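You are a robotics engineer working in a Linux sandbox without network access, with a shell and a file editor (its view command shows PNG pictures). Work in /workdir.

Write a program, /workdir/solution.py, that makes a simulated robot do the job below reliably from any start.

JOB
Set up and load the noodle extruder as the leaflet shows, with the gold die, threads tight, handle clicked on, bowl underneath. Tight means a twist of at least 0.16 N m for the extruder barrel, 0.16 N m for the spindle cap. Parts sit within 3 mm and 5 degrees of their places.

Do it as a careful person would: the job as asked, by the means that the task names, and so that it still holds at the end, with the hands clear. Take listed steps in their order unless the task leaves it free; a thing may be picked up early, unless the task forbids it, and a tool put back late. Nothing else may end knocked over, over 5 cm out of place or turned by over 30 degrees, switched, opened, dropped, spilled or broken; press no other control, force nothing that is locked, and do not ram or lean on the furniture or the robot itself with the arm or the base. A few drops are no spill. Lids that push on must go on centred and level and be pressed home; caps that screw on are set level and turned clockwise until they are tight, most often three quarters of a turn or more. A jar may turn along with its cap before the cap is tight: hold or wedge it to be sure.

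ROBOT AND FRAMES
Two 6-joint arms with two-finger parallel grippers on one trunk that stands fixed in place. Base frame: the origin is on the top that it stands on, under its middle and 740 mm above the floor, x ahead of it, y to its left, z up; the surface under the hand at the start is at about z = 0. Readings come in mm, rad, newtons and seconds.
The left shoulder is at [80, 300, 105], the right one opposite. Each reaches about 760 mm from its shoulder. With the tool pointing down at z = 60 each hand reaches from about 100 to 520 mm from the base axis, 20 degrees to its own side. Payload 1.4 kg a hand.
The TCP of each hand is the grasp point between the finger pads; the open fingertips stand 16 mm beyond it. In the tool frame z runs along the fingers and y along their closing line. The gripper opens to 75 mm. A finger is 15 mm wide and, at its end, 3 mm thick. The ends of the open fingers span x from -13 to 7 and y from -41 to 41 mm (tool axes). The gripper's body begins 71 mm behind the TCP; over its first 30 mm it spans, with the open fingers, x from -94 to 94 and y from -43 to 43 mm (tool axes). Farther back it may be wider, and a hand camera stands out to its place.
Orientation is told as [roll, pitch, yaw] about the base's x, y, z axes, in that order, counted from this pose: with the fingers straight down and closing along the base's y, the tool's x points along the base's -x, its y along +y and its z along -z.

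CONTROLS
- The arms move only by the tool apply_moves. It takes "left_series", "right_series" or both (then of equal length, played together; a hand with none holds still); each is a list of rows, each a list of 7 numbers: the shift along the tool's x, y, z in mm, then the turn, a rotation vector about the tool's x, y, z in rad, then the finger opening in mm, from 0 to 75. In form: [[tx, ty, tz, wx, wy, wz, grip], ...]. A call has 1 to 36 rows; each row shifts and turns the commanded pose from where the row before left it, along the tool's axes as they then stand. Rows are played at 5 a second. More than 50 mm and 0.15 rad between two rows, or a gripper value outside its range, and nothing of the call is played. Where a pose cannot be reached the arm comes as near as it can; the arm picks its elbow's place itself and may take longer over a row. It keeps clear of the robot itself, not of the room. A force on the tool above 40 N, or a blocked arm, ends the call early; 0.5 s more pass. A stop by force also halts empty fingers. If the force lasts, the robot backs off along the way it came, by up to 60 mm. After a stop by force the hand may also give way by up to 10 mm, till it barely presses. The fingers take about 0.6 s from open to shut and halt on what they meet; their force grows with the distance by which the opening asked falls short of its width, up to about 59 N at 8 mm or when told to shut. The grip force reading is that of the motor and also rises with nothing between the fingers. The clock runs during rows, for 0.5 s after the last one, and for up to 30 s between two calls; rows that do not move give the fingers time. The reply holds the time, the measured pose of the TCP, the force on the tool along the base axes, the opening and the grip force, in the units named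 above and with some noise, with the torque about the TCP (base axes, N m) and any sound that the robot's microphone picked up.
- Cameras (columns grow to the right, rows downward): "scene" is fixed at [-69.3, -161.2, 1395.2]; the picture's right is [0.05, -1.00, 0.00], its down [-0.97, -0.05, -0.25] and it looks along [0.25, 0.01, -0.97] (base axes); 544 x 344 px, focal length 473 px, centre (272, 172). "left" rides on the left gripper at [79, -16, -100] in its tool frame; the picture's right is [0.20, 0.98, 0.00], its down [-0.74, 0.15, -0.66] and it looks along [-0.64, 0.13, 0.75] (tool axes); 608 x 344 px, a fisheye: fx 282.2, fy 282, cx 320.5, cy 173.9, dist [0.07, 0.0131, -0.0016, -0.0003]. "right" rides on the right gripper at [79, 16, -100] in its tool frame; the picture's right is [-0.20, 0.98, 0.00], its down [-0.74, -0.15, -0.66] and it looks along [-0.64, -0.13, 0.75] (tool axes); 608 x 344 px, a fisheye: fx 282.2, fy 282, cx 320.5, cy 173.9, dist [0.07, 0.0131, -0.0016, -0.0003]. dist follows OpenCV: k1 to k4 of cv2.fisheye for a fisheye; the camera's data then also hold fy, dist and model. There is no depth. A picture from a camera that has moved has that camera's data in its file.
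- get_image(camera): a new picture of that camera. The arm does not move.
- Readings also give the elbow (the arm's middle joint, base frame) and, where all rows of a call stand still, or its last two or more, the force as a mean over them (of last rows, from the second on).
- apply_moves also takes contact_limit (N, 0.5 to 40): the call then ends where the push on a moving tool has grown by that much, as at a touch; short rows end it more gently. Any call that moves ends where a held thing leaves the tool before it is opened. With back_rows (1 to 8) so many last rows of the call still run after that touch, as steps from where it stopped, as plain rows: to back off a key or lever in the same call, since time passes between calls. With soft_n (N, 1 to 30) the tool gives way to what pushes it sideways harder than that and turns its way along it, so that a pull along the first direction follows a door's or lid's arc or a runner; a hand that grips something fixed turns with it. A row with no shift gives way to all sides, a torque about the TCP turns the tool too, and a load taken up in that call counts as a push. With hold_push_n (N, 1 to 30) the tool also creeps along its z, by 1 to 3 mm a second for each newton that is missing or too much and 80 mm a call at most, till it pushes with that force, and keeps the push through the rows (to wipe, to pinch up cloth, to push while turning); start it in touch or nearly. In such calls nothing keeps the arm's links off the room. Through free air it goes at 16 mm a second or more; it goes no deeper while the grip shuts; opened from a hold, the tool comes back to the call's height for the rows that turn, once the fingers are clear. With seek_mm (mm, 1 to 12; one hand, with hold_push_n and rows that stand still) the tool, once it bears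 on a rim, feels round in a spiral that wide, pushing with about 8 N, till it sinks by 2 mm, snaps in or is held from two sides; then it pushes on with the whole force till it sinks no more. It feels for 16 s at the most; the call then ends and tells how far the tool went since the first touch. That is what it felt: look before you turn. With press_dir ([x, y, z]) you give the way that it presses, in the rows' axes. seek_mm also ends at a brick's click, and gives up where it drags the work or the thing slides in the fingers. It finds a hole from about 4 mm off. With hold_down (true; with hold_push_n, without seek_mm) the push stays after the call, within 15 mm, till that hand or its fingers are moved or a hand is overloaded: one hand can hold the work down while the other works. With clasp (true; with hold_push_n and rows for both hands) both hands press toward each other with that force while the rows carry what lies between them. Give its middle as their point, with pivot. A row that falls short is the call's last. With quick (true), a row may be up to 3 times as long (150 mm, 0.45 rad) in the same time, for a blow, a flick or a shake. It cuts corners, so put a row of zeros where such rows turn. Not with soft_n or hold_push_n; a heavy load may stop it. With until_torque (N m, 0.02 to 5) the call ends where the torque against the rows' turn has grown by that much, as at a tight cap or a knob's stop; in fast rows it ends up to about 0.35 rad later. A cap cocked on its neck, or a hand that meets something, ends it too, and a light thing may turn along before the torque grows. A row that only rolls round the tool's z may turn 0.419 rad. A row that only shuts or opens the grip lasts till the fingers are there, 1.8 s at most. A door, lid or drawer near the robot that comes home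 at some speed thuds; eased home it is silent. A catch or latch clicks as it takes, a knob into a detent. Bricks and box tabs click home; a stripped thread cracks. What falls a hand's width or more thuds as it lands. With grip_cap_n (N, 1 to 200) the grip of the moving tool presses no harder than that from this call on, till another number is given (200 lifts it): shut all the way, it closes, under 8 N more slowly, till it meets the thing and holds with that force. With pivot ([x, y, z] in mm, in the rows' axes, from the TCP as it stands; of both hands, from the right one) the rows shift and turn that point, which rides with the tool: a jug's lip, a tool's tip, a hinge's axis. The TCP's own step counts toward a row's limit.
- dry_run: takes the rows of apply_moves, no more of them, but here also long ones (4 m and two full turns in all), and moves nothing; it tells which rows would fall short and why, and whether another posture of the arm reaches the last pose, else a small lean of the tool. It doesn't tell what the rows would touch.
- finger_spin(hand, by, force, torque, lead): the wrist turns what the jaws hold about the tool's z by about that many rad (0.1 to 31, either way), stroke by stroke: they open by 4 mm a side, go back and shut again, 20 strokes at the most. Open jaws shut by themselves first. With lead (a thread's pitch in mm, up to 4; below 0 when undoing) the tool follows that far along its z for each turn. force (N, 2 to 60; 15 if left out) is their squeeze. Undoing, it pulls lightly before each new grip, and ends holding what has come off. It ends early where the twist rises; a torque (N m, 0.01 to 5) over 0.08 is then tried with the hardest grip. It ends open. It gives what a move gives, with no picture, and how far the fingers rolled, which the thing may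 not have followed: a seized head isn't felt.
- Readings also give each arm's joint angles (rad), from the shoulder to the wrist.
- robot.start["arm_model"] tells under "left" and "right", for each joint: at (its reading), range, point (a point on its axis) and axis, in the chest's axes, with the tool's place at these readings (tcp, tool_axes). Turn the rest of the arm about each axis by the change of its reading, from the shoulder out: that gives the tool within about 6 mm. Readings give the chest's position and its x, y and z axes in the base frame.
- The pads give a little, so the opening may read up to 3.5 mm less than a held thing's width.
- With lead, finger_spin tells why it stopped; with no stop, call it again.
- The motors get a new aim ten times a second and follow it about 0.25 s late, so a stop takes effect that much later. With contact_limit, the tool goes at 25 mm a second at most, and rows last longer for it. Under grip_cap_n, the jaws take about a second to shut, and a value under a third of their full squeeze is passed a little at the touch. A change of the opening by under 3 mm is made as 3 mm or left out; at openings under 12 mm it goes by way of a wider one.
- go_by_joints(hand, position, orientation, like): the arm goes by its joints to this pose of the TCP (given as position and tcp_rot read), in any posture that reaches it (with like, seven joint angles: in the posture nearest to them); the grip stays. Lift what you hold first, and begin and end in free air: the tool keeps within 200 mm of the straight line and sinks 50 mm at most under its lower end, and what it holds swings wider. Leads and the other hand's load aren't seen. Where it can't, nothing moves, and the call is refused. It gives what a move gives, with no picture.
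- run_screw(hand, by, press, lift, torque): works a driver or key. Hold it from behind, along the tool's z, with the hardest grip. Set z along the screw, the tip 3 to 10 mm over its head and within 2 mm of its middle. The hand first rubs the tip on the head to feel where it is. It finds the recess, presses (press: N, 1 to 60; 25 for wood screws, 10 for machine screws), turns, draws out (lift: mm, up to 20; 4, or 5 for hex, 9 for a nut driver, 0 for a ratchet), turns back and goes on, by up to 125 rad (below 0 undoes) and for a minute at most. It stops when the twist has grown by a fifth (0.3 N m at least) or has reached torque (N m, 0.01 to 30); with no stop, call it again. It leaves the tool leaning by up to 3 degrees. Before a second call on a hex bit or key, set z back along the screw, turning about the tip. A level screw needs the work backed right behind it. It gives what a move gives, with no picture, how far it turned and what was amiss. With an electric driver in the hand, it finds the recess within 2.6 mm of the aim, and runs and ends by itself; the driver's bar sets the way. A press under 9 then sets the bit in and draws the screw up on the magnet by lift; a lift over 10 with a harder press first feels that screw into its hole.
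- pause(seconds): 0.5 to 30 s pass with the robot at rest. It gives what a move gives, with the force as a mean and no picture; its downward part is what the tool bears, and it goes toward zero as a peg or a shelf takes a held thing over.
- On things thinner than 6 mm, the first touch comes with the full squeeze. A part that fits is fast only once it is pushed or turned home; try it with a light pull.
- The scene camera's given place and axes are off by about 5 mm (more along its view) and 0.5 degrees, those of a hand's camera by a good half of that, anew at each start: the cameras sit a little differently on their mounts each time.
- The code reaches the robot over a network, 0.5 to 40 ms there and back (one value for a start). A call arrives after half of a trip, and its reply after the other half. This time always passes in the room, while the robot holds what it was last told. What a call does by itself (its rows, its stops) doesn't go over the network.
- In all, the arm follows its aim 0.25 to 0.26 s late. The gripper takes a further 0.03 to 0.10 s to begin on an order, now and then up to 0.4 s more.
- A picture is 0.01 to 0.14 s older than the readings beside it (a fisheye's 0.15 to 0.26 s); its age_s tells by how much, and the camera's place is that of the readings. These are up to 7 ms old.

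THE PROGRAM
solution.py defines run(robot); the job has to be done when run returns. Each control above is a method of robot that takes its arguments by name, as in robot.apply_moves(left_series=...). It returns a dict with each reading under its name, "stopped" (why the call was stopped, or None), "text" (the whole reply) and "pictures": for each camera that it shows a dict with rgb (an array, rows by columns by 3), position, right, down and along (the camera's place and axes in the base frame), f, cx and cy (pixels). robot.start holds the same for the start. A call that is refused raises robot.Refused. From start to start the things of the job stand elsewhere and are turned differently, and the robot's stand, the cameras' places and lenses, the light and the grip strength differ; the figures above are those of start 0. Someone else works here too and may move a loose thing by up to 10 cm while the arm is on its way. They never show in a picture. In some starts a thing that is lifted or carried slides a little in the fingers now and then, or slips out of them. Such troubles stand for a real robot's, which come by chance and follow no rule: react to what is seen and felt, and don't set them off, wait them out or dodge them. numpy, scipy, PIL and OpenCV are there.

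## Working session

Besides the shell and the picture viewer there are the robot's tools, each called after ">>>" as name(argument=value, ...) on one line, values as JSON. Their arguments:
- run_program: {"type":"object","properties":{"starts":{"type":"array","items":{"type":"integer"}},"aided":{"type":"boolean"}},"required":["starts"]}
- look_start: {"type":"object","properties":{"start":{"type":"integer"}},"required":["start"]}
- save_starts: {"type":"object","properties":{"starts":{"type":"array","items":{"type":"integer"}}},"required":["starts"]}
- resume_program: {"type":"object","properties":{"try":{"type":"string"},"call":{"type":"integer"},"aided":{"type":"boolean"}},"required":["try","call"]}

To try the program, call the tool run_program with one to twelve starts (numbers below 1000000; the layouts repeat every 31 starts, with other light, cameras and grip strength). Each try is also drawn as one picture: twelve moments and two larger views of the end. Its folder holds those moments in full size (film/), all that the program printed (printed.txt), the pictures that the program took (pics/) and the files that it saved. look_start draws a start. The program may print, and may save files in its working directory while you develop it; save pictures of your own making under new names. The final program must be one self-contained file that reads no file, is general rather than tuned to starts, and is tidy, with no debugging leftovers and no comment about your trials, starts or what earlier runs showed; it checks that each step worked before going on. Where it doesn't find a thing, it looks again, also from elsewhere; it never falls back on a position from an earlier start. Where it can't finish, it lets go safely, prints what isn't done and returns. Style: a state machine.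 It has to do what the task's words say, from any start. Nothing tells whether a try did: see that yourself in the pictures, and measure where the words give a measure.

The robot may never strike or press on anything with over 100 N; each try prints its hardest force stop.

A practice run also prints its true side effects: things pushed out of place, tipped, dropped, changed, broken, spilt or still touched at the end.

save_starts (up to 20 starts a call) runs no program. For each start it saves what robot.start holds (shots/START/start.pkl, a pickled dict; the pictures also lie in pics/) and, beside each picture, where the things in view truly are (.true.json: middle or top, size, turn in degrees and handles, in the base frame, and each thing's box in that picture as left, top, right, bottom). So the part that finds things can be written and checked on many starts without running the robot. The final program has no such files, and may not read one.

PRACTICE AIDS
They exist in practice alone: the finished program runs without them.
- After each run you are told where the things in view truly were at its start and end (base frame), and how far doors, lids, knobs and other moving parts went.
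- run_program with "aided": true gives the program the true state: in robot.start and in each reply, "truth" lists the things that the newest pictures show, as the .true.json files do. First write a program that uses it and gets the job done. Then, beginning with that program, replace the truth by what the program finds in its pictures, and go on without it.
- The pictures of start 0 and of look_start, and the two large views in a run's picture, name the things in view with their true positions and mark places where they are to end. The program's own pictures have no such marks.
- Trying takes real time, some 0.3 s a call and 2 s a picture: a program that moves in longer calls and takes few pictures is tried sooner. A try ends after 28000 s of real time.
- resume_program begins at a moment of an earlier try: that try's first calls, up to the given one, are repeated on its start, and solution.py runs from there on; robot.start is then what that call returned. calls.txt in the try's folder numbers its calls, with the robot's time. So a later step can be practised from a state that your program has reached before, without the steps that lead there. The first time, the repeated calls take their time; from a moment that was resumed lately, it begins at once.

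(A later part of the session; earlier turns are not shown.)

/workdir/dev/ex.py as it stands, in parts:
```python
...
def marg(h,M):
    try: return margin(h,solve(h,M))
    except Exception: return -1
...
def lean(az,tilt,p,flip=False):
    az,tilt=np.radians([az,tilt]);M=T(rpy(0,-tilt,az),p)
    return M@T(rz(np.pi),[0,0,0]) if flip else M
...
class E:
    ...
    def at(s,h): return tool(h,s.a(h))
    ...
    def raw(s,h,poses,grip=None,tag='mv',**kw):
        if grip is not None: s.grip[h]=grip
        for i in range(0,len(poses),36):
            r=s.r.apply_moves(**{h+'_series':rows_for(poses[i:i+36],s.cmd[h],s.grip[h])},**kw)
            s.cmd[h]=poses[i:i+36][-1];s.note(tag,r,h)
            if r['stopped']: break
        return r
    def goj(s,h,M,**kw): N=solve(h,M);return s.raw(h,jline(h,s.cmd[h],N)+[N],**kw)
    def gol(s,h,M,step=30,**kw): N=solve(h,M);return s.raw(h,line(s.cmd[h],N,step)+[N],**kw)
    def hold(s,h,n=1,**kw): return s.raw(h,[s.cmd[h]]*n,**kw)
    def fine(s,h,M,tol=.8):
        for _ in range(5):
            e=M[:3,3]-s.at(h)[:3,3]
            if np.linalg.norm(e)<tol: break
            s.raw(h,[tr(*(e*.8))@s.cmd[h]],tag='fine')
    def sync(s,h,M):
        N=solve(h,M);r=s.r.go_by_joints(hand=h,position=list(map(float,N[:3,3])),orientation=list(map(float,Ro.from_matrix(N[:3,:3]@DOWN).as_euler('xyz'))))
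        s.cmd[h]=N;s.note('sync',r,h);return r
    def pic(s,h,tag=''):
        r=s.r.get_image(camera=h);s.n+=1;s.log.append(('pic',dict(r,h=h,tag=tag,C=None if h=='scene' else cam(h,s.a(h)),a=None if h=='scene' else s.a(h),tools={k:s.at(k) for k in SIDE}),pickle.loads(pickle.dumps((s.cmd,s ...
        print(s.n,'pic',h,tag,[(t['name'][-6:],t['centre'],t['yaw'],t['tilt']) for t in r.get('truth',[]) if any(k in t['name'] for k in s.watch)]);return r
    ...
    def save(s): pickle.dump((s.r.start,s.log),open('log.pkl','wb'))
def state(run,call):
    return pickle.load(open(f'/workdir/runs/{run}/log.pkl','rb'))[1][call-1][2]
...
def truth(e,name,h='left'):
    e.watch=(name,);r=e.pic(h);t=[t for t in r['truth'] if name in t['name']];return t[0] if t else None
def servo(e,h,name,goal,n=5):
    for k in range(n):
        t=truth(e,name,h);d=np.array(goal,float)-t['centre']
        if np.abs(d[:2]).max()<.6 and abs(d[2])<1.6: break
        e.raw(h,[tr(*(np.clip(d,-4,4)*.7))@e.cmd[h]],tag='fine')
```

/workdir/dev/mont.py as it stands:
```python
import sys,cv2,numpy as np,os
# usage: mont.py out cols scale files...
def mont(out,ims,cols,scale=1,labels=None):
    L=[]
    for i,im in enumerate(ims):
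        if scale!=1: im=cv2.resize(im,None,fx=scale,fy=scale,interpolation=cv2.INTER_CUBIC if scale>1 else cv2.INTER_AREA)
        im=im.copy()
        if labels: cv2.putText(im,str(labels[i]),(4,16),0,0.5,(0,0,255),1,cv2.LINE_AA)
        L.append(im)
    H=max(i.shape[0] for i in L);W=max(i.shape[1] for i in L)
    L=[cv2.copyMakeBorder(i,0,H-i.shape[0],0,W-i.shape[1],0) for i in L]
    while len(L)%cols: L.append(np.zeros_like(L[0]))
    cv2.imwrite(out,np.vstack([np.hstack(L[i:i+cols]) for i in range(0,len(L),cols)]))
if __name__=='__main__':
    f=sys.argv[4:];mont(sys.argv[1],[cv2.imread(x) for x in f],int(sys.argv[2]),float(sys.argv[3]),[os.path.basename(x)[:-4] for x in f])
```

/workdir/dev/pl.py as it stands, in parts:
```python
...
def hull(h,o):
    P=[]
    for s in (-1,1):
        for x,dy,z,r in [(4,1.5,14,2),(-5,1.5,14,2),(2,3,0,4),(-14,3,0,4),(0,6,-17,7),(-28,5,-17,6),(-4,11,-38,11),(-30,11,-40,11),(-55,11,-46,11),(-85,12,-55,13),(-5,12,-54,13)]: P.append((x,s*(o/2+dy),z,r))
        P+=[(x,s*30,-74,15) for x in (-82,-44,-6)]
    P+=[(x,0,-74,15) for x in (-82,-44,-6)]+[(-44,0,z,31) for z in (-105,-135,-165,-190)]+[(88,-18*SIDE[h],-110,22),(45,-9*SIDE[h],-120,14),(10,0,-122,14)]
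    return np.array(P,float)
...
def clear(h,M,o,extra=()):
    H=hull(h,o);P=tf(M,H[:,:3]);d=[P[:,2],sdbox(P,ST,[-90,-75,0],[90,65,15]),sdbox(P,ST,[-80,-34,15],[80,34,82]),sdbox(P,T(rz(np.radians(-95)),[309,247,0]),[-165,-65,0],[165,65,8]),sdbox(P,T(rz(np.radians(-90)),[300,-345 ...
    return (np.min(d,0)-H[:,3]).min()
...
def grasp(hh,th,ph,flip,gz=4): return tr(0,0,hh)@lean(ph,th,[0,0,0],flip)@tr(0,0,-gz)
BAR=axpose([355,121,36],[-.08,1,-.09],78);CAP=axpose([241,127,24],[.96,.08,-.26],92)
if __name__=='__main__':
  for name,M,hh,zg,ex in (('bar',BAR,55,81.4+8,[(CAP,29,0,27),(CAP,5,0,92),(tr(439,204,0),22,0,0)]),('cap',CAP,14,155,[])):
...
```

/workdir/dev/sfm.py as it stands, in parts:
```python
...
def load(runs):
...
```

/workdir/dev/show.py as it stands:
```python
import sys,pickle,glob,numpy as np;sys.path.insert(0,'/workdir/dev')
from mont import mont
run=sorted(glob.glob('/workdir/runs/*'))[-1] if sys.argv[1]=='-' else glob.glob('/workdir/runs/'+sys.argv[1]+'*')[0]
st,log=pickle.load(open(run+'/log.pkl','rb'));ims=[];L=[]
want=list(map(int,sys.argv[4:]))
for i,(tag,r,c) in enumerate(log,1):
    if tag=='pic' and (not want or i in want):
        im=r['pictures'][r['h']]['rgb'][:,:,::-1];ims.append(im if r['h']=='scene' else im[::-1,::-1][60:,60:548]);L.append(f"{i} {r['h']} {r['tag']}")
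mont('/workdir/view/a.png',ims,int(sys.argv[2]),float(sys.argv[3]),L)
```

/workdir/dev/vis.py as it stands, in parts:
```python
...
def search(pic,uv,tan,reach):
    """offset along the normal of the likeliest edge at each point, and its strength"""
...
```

```bash
cd /workdir; cat $(ls -d runs/* | tail -1)/out.txt | cut -c1-420|head -12; python3 - <<'E'
import pickle,glob,re,collections
D=pickle.load(open(sorted(glob.glob('/workdir/runs/*/dry.pkl'))[-1],'rb'))
print(collections.Counter(re.sub(r'[\d.]+(, [\d.]+)*','#',t)[:230] for P,t in D).most_common(8))
E
```

```text
1 sync r t1 at [ 351.7 -449.6  200. ] e [2.1 0.5 0.4] [-0.2 -0.2  0.4] F [ 3.1 -0.5  3.1] T [0.03, 0.02, 0.05] w 75.0 0.0  
2 sync l t2 at [360.6 299.9 169.2] e [ 0.7  0.  -0.5] [-0.2  0.4 -0.2] F [ 3.7 -0.4  4. ] T [0.05, 0.07, 0.07] w 75.0 0.0  
every row is in reach {'stopped': None, 'every row is in reach': '', 'truth': [{'name': 'noodle extruder stand', 'centre': [300.0, -34.0, 47.0], 'size': [180.0, 140.0, 93.0], 'yaw': -91.0, 'tilt': 0, 'foot_top_z': [0.0, 93.0]}, {'name': 'round hole die', 'centre': [439.0, 204.0, 11.0], 'size': [45.0, 45.0, 22.0], 'yaw': -8.0, 'tilt': 0, 'foot_top_z': [0.0, 22.0]}, {'name': 'buckwheat dough roll', 'centre': [247.0, -1
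every row is in reach {'stopped': None, 'every row is in reach': '', 'truth': [{'name': 'noodle extruder stand', 'centre': [300.0, -34.0, 47.0], 'size': [180.0, 140.0, 93.0], 'yaw': -91.0, 'tilt': 0, 'foot_top_z': [0.0, 93.0]}, {'name': 'round hole die', 'centre': [439.0, 204.0, 11.0], 'size': [45.0, 45.0, 22.0], 'yaw': -8.0, 'tilt': 0, 'foot_top_z': [0.0, 22.0]}, {'name': 'buckwheat dough roll', 'centre': [247.0, -1
every row is in reach {'stopped': None, 'every row is in reach': '', 'truth': [{'name': 'noodle extruder stand', 'centre': [300.0, -34.0, 47.0], 'size': [180.0, 140.0, 93.0], 'yaw': -91.0, 'tilt': 0, 'foot_top_z': [0.0, 93.0]}, {'name': 'round hole die', 'centre': [439.0, 204.0, 11.0], 'size': [45.0, 45.0, 22.0], 'yaw': -8.0, 'tilt': 0, 'foot_top_z': [0.0, 22.0]}, {'name': 'buckwheat dough roll', 'centre': [247.0, -1
every row is in reach {'stopped': None, 'every row is in reach': '', 'truth': [{'name': 'noodle extruder stand', 'centre': [300.0, -34.0, 47.0], 'size': [180.0, 140.0, 93.0], 'yaw': -91.0, 'tilt': 0, 'foot_top_z': [0.0, 93.0]}, {'name': 'round hole die', 'centre': [439.0, 204.0, 11.0], 'size': [45.0, 45.0, 22.0], 'yaw': -8.0, 'tilt': 0, 'foot_top_z': [0.0, 22.0]}, {'name': 'buckwheat dough roll', 'centre': [247.0, -1
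every row is in reach {'stopped': None, 'every row is in reach': '', 'truth': [{'name': 'noodle extruder stand', 'centre': [300.0, -34.0, 47.0], 'size': [180.0, 140.0, 93.0], 'yaw': -91.0, 'tilt': 0, 'foot_top_z': [0.0, 93.0]}, {'name': 'round hole die', 'centre': [439.0, 204.0, 11.0], 'size': [45.0, 45.0, 22.0], 'yaw': -8.0, 'tilt': 0, 'foot_top_z': [0.0, 22.0]}, {'name': 'buckwheat dough roll', 'centre': [247.0, -1
[('every row is in reach', 207), ("left hand would fall short: row # (row #: the arm would meet the robot's body; short by # mm and # rad; no clear posture reaches the last pose from here)", 25), ("left hand would fall short: row # (row #: the arm would meet the robot's body; short by # mm and # rad; no clear posture reaches the last pose from here; it does with the tool turned by [-#, -#] rad about the base axes)", 9), ("left hand would fall short: row # (row #: the arm would meet the robot's body; short by # mm and # rad; no clear posture reaches the last pose from here; it does with the tool turned by [#, -#] rad about the base axes)", 8), ("left hand would fall short: row # (row #: the arm would meet the robot's body; short by # mm and # rad; no clear posture reaches the last pose from here; it does with the tool turned by [-#] rad about the base axes)", 4), ("left hand would fall short: row # (row #: the arm would meet the robot's body; short by # mm and # rad; another posture of the arm reaches the last pose)", 3), ("left hand would fall short: row # (row #: the arm would meet the robot's body; short by # mm and # rad; no clear posture reaches the last pose from here; it does with the tool turned by [#] rad about the base axes)", 2), ("left hand would fall short: row # (row #: the arm would meet the robot's body; short by # mm and # rad; no clear posture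 reaches the last pose from here; it does with the tool turned by [-#, -#, -#] rad about the base axes)", 2)]
```

```bash
cd /workdir; cat > /tmp/a.py <<'E'
import sys;sys.path.insert(0,'/workdir/dev')
from pl import *
import re
D=pickle.load(open('/workdir/runs/016_start0/dry.pkl','rb'));h='left'
def seg(P,a,b):
    t=np.clip((P-a)@(b-a)/((b-a)@(b-a)),0,1);return np.linalg.norm(P-a-t[:,None]*(b-a),axis=1)
def ds(M):
    a=ik(h,M);_,J=fk(h,a,True);H=hull(h,75);P=tf(M,H[:,:3])
    d=[seg(P,np.array([60,300,0.]),np.array([60,300,60.])),seg(P,J[0]-rz(a[0])@[0,25,0],J[0]+rz(a[0])@[0,25,0]),seg(P,J[0],J[1]),seg(P,J[1],J[1]+.7*(J[2]-J[1])),seg(P,np.array([0,0,0.]),np.array([0,0,400.]))]
    d=np.array(d)-H[:,3];return d.min(1),d.argmin(1)
ok=[];bad=[]
for P,t in D:
    m=re.search(r'row (\d+):.*short by ([\d.]+) mm',t);n=int(m[1])-1 if m else len(P)
    ok+=[ds(M)[0] for M in P[max(0,n-3):n]]
    if m: bad.append((*ds(P[n]),float(m[2])))
ok=np.array(ok);print(np.sort(ok,0)[:6].round(0))
for d,k,s in sorted(bad,key=lambda b:-b[0].min())[:22]: print(d.round(0),k,s)
E
python3 /tmp/a.py
```

```text
[[ 68.  24.  31.  53. -18.]
 [ 68.  26.  34.  54. -10.]
 [ 69.  29.  38.  54.  -8.]
 [ 70.  30.  38.  54.  -7.]
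 [ 70.  30.  38.  55.  -5.]
 [ 74.  31.  38.  55.  -1.]]
[102.  89.  91.  94.  80.] [35 35 35 34  9] 7.0
[ 91.  72.  72.  77. 107.] [24 24 24 34  7] 11.0
[75. 54. 60. 70. 99.] [21 24 22 34 35] 15.0
[ 82.  48.  50.  70. 173.] [24 24 24 34 35] 6.0
[ 82.  47.  55.  78. 109.] [24 37 32 34  0] 16.0
[ 99.  45.  44.  68. 109.] [35 35 35 34 28] 14.0
[ 54.  41.  45.  65. 337.] [ 0  6 10 34  0] 7.0
[ 74.  41.  44.  64. 104.] [ 4  6  6 34 23] 8.0
[ 75.  40.  49.  74. 274.] [10 10 10 34 34] 14.0
[ 55.  38.  50.  70. 253.] [ 6 10 10 34  1] 12.0
[ 97.  43.  36.  65. 313.] [35 35 35 34  0] 8.0
[ 73.  36.  36.  64. 235.] [ 4 10 10 34  9] 13.0
[75. 35. 35. 84. 78.] [35 35 35 34  9] 11.0
[ 98.  59.  35.  62. 314.] [ 0  4 35 34 35] 11.0
[ 82.  34.  43.  65. 115.] [ 6 10 10 34 23] 11.0
[ 72.  34.  37.  54. 127.] [ 0  4  4 34 23] 10.0
[ 83.  34.  33.  77. 106.] [35 35 35 34  9] 5.0
[ 53.  32.  37.  94. 325.] [35 35 35 34 35] 12.0
[79. 32. 33. 81. 76.] [35 35 35 34  9] 6.0
[113.  64.  29.  61. 279.] [35 35 35 34  6] 4.0
[ 81.  28.  36.  81. 257.] [35 35 35 34 10] 7.0
[ 91.  48.  28.  67. 126.] [35 35 35 34  9] 12.0
```

```bash
cd /workdir; cat >> dev/pl.py <<'E'
def seg(P,a,b):
    t=np.clip((P-a)@(b-a)/((b-a)@(b-a)),0,1);return np.linalg.norm(P-a-t[:,None]*(b-a),axis=1)
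def selfc(h,M):
    a=ik(h,M);_,J=fk(h,a,True);H=hull(h,75);P=tf(M,H[:,:3]);b=np.array([60,300*SIDE[h],0.])
    return (np.min([seg(P,b,b+[0,0,60])-70,seg(P,J[0]-rz(a[0])@[0,25,0],J[0]+rz(a[0])@[0,25,0])-48,seg(P,J[0],J[1])-45],0)-H[:,3]).min()
def best(h,f,angles,o=75,extra=()):
    def sc(a):
        Ms=f(a);m=min(marg(h,M) for M in Ms)
        return -99 if m<.03 else min(m*100,*[selfc(h,M) for M in Ms],*[clear(h,M,o,extra) for M in Ms])+m
    a=max(angles,key=sc);print('best',a,sc(a));return a
E
sed -i "s/^if __name__=='__main__':/if 0:/" dev/pl.py
cat > solution.py <<'E'
import sys;sys.path.insert(0,'/workdir/dev')
from pl import *
def run(robot):
    e=E(robot,state('014_start0',37))
    try:
        L,R='left','right';ring=np.array([305.2,-34.3,0]);rad=np.radians;A=range(-180,180,10)
        e.gol(L,e.at(L)@tr(0,0,-35));e.goj(L,lean(0,30,[330,260,200]))
        e.watch=('dough r',);g=grasp(52,32,0,0,8);D=lambda a:T(rz(rad(a)),[247,-182,8]);D=D(best(R,lambda a:[D(a)@g,D(a)@g@tr(0,0,-50),tr(0,0,170)@D(a)@g],A));G=D@g
        e.goj(R,tr(0,0,60)@G@tr(0,0,-50));e.gol(R,G@tr(0,0,-50));e.pic(R,'pre');e.gol(R,G,step=15);e.fine(R,G,w=(1,1,1),tol=1.2,pt=(0,0,8))
        e.hold(R,1,grip=0,grip_cap_n=4);e.hold(R,4);e.pic(R,'gripped');g=inv(D)@e.at(R)
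        e.gol(R,tr(0,0,170)@G);e.pic(R,'lifted');P=lambda z:T(rz(.8),ring+[0,0,z])@g
        e.goj(R,P(178));e.gol(R,P(166));e.fine(R,P(166),pt=inv(g)[:3,3]);e.pic(R,'over');e.gol(R,P(118),step=8);e.pic(R,'in')
        e.hold(R,3,grip=60);e.pic(R,'open');e.gol(R,tr(0,0,40)@e.at(R));e.pic(R,'up')
        e.watch=('piston',);g=grasp(18,25,0,0,11);D=T(rz(.5),[346,-182,8]);G=D@g
        e.goj(R,tr(0,0,160)@G,grip=45);e.gol(R,G@tr(0,0,-50));e.pic(R,'pre');e.gol(R,G,step=15);e.fine(R,G,w=(1,1,1),tol=1.2,pt=(0,0,8))
        e.hold(R,1,grip=0,grip_cap_n=20);e.pic(R,'gripped');g=inv(D)@e.at(R)
        e.gol(R,tr(0,0,170)@G);e.pic(R,'lifted');P=lambda z:T(rz(.8),ring+[0,0,z])@g
        e.goj(R,P(178));e.gol(R,P(164));e.fine(R,P(164),pt=inv(g)[:3,3]);servo(e,R,'piston',[305,-34,174])
        for k in range(6): e.raw(R,[tr(0,0,-3.5)@e.cmd[R]]);truth(e,'piston',R)
        e.sync(R,e.at(R));e.hold(R,2,grip=24);e.pic(R,'open');e.gol(R,tr(0,0,40)@e.at(R));e.watch=('piston','dough r');e.pic(R,'up')
    finally: e.save()
E
```

```text
(no output)
```

>>> resume_program(try="014_start0", call=263, aided=true)

```text
start 0: the program ran to its end; ended at 286 s after 69 calls; force stops 0; side effects: none; picture: runs/017_start0/film.png
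truly, at the start (base frame, mm): noodle extruder stand middle [300.0, -34.0, 47.0], turned -91.0 degrees; round hole die middle [439.0, 204.0, 11.0], turned -8.0 degrees; buckwheat dough roll middle [247.0, -182.0, 39.0], turned -46.0 degrees; extruder piston middle [346.0, -182.0, 20.0], turned -38.0 degrees; blue noodle bowl middle [382.0, -480.0, 23.0], turned 95.0 degrees; extruder barrel middle [355.0, 121.0, 36.0], turned 123.0 degrees; spindle cap middle [241.0, 127.0, 24.0], turned 49.0 degrees; spindle handle middle [300.0, -351.0, 19.0], turned -90.0 degrees; extruder parts board middle [309.0, 247.0, 4.0], turned -95.0 degrees; slotted die middle [311.0, 376.0, 19.0], turned -95.0 degrees; dough board middle [300.0, -345.0, 4.0], turned -90.0 degrees; noodle extruder leaflet middle [593.0, -61.0, 133.0], turned -82.0 degrees; purple towel middle [641.0, -490.0, 23.0], its own corners [[645.0, -409.0, 3.0], [530.0, -507.0, 9.0], [741.0, -549.0, 3.0], [609.0, -416.0, 48.0]], 27% lying open
truly, at the end (base frame, mm): noodle extruder stand middle [300.0, -34.0, 47.0], turned -91.0 degrees; extruder piston middle [306.0, -33.0, 158.0], turned -26.0 degrees; blue noodle bowl middle [382.0, -480.0, 23.0], turned 95.0 degrees; extruder barrel middle [305.0, -34.0, 120.0], turned 162.0 degrees; spindle cap middle [241.0, 127.0, 24.0], turned 49.0 degrees; spindle handle middle [300.0, -351.0, 19.0], turned -90.0 degrees; extruder parts board middle [309.0, 247.0, 4.0], turned -95.0 degrees; slotted die middle [311.0, 376.0, 19.0], turned -95.0 degrees; noodle extruder leaflet middle [593.0, -61.0, 133.0], turned -82.0 degrees; dough board middle [300.0, -345.0, 4.0], turned -90.0 degrees
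```

```bash
cd /workdir; cat $(ls -d runs/* | tail -1)/out.txt | grep -v fine| cut -c1-170;python3 dev/show.py - 5 .6
```

```text
1 mv l t230 at [313.3 -17.1 177.7] e [-1.5  0.4  1.1] [-0.  -0.2 -0.3] F [-3.3  1.3 -2.5] T [0.02, 0.0, 0.03] w 74.8 0.0  
2 mv l t234 at [328.9 259.7 200.9] e [-1.2 -0.2  1.1] [ 0.   0.2 -0.5] F [ 4.  -0.2  4.7] T [-0.02, 0.1, -0.05] w 74.8 0.0  
best 10 21.35985114160458
3 mv r t236 at [ 216.2 -187.6  169.2] e [-0.4 -0.6 -0. ] [ 0.1 -0.1 -0. ] F [0.9 0.8 0. ] T [0.03, -0.04, -0.03] w 75.0 0.0  
4 mv r t238 at [ 216.7 -186.8  110.4] e [-0.   0.5  1.2] [-0.   0.1  0.1] F [1.5 1.3 1.5] T [-0.02, 0.04, 0.02] w 75.0 0.1  
5 pic right pre [('h roll', [247.0, -182.0, 39.0], -46.0, 0)]
6 mv r t239 at [ 243.5 -181.7   68.4] e [0.7 1.3 1.5] [-0.  -0.3 -0.1] F [-1.3  1.2  1. ] T [-0.02, -0.01, -0.03] w 75.0 0.1  
12 mv r t246 at [ 243.1 -181.6   69.5] e [-0.2  0.3 -0.2] [0.1 0.1 0.1] F [-0.3 -0.6 -1.2] T [-0.04, 0.0, 0.07] w 33.6 3.1  
13 mv r t248 at [ 243.4 -181.9   69.7] e [-0.  -0.1 -0.2] [ 0.1  0.1 -0. ] F [ 0.  -0.4  0.3] T [0.03, -0.04, -0.02] w 30.6 5.2  
14 pic right gripped [('h roll', [247.0, -182.0, 39.0], -46.0, 0)]
15 mv r t250 at [ 240.  -185.7  231.7] e [-2.8 -3.1 -4.9] [-0.2  0.5  0.2] F [-2.2  0.3 -4. ] T [0.0, -0.02, 0.04] w 30.6 5.5  
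16 pic right lifted [('h roll', [244.0, -184.0, 201.0], -46.0, 1)]
17 mv r t252 at [299.4 -42.6 235.2] e [-2.9 -6.2 -5. ] [-0.6  0.6 -0.7] F [-2.1 -1.5 -2.6] T [-0.05, 0.03, -0.02] w 30.6 5.5  
18 mv r t252 at [300.4 -40.4 223.1] e [-1.7 -3.8 -4.4] [-0.8  0.7 -0.4] F [3.2 2.2 3.5] T [-0.04, 0.06, -0.03] w 30.6 5.2  
24 pic right over [('h roll', [306.0, -34.0, 197.0], -11.0, 0)]
25 mv r t258 at [302.3 -39.1 176.2] e [-0.2 -2.9 -3.4] [-0.8  0.6 -0.1] F [1.1 2.2 0.7] T [-0.03, 0.03, -0.03] w 30.6 5.5  
26 pic right in [('h roll', [304.0, -36.0, 146.0], -11.0, 1)]
27 mv r t260 at [302.1 -36.7 178.8] e [-0.1 -0.3 -0.9] [-0.   0.5  0. ] F [0.9 1.4 0.9] T [0.0, 0.06, -0.01] w 59.6 0.0  
28 pic right open [('h roll', [304.0, -32.0, 115.0], -24.0, 0)]
29 mv r t261 at [302.8 -36.6 217.2] e [ 1.1 -0.2 -1.7] [ 0.1 -0.1 -0. ] F [-3.  -2.  -3.5] T [0.01, 0.01, 0.0] w 59.6 0.1  
30 pic right up [('h roll', [304.0, -32.0, 115.0], -24.0, 0)]
31 mv r t262 at [ 345.6 -183.1  197.4] e [3.9 1.1 1.7] [ 0.1 -0.3 -0.1] F [-2.5 -0.9 -2.5] T [0.01, -0.11, 0.04] w 44.4 0.0  
32 mv r t264 at [ 324.6 -193.4   81.7] e [1.2 1.  0.7] [-0.   0.1 -0.1] F [0.4 0.4 0.8] T [0.0, 0.0, -0.01] w 44.4 0.0  
33 pic right pre [('piston', [346.0, -182.0, 20.0], -38.0, 0)]
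34 mv r t266 at [ 343.6 -184.9   37.6] e [ 1.9 -0.1  2.3] [ 0.2 -0.2 -0. ] F [ 0.3 -0.7  0.7] T [-0.01, 0.06, 0.01] w 44.4 0.0  
36 mv r t270 at [ 343.1 -184.5   35.9] e [ 2.1 -1.   1.1] [ 0.  -0.4 -0.2] F [-0.1 -0.5  0.9] T [0.0, 0.05, -0.03] w 14.8 17.7  
37 pic right gripped [('piston', [348.0, -182.0, 20.0], -43.0, 1)]
38 mv r t272 at [ 341.6 -185.8  201.7] e [-0.3 -1.6 -4.1] [-0.2  0.3  0.2] F [-2.5  0.1 -2.3] T [0.0, -0.05, -0.03] w 14.8 17.2  
39 pic right lifted [('piston', [348.0, -182.0, 186.0], -42.0, 1)]
40 mv r t273 at [304.2 -41.2 200.6] e [ 0.7 -3.7 -5.2] [0.1 0.4 0.2] F [-1.2 -2.4 -1.8] T [0.03, 0.02, 0.0] w 14.8 17.1  
41 mv r t274 at [304.7 -38.8 189.1] e [ 1.7 -1.1 -2.9] [-0.   0.3  0. ] F [ 0.2 -0.2  1.9] T [-0.03, 0.04, 0.04] w 14.8 17.4  
43 pic right  [('piston', [309.0, -33.0, 173.0], -26.0, 1)]
45 pic right  [('piston', [306.0, -32.0, 175.0], -26.0, 1)]
47 pic right  [('piston', [306.0, -33.0, 177.0], -26.0, 0)]
49 pic right  [('piston', [304.0, -35.0, 174.0], -26.0, 1)]
51 pic right  [('piston', [304.0, -35.0, 174.0], -26.0, 1)]
53 mv r t279 at [301.  -38.4 190. ] e [ 1.8 -0.7  1.5] [ 0.1  0.4 -0.1] F [-0.4 -0.3 -0.2] T [0.0, 0.05, -0.03] w 14.8 17.8  
54 pic right  [('piston', [305.0, -33.0, 175.0], -26.0, 0)]
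55 mv r t280 at [300.2 -38.7 183.7] e [ 0.9 -0.6 -1.2] [-0.3  0.5  0. ] F [1.1 2.7 1.4] T [-0.03, 0.11, -0.04] w 14.8 17.4  
56 pic right  [('piston', [305.0, -34.0, 168.0], -26.0, 1)]
57 mv r t281 at [300.3 -38.6 180.6] e [ 0.7 -0.1 -0.9] [-0.3  0.5  0. ] F [1.1 0.  0.3] T [-0.1, 0.08, -0.01] w 14.8 17.3  
58 pic right  [('piston', [305.0, -34.0, 165.0], -26.0, 1)]
59 mv r t282 at [300.  -39.  177.2] e [ 0.3 -0.9 -1.3] [-0.3  0.5 -0.1] F [1.7 1.7 0.7] T [0.0, 0.07, 0.05] w 14.8 17.4  
60 pic right  [('piston', [305.0, -35.0, 161.0], -26.0, 1)]
61 mv r t282 at [300.8 -38.2 173.4] e [ 1.6  0.2 -1.1] [-0.1  0.3 -0. ] F [2.7 2.8 2.1] T [-0.08, 0.07, -0.01] w 14.8 17.6  
62 pic right  [('piston', [306.0, -33.0, 158.0], -26.0, 0)]
63 mv r t283 at [300.8 -37.7 172.6] e [1.4 0.2 1.2] [ 0.1  0.2 -0.1] F [1.5 1.1 4.4] T [-0.02, 0.04, 0.0] w 14.8 16.8  
64 pic right  [('piston', [306.0, -33.0, 157.0], -26.0, 0)]
65 sync r t284 at [300.6 -37.8 172.6] e [-0.1 -0.  -0.2] [-0.1  0.1 -0. ] F [ 0.5 -1.1  0.7] T [0.05, 0.0, -0.01] w 14.8 17.2  
66 mv r t285 at [300.8 -38.1 172.6] e [ 0.3 -0.1  0.1] [-0.  -0.  -0.1] F [ 0.  -0.1  0. ] T [-0.03, 0.04, 0.0] w 23.8 0.4  
67 pic right open [('piston', [306.0, -33.0, 157.0], -26.0, 0)]
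68 mv r t286 at [300.7 -37.6 213.1] e [-0.3  0.8  0.5] [ 0.1 -0.1  0.1] F [-2.4 -1.1 -2.9] T [0.0, -0.03, 0.02] w 23.8 0.0  
69 pic right up [('h roll', [304.0, -32.0, 115.0], -24.0, 0), ('piston', [306.0, -33.0, 158.0], -26.0, 0)]
```

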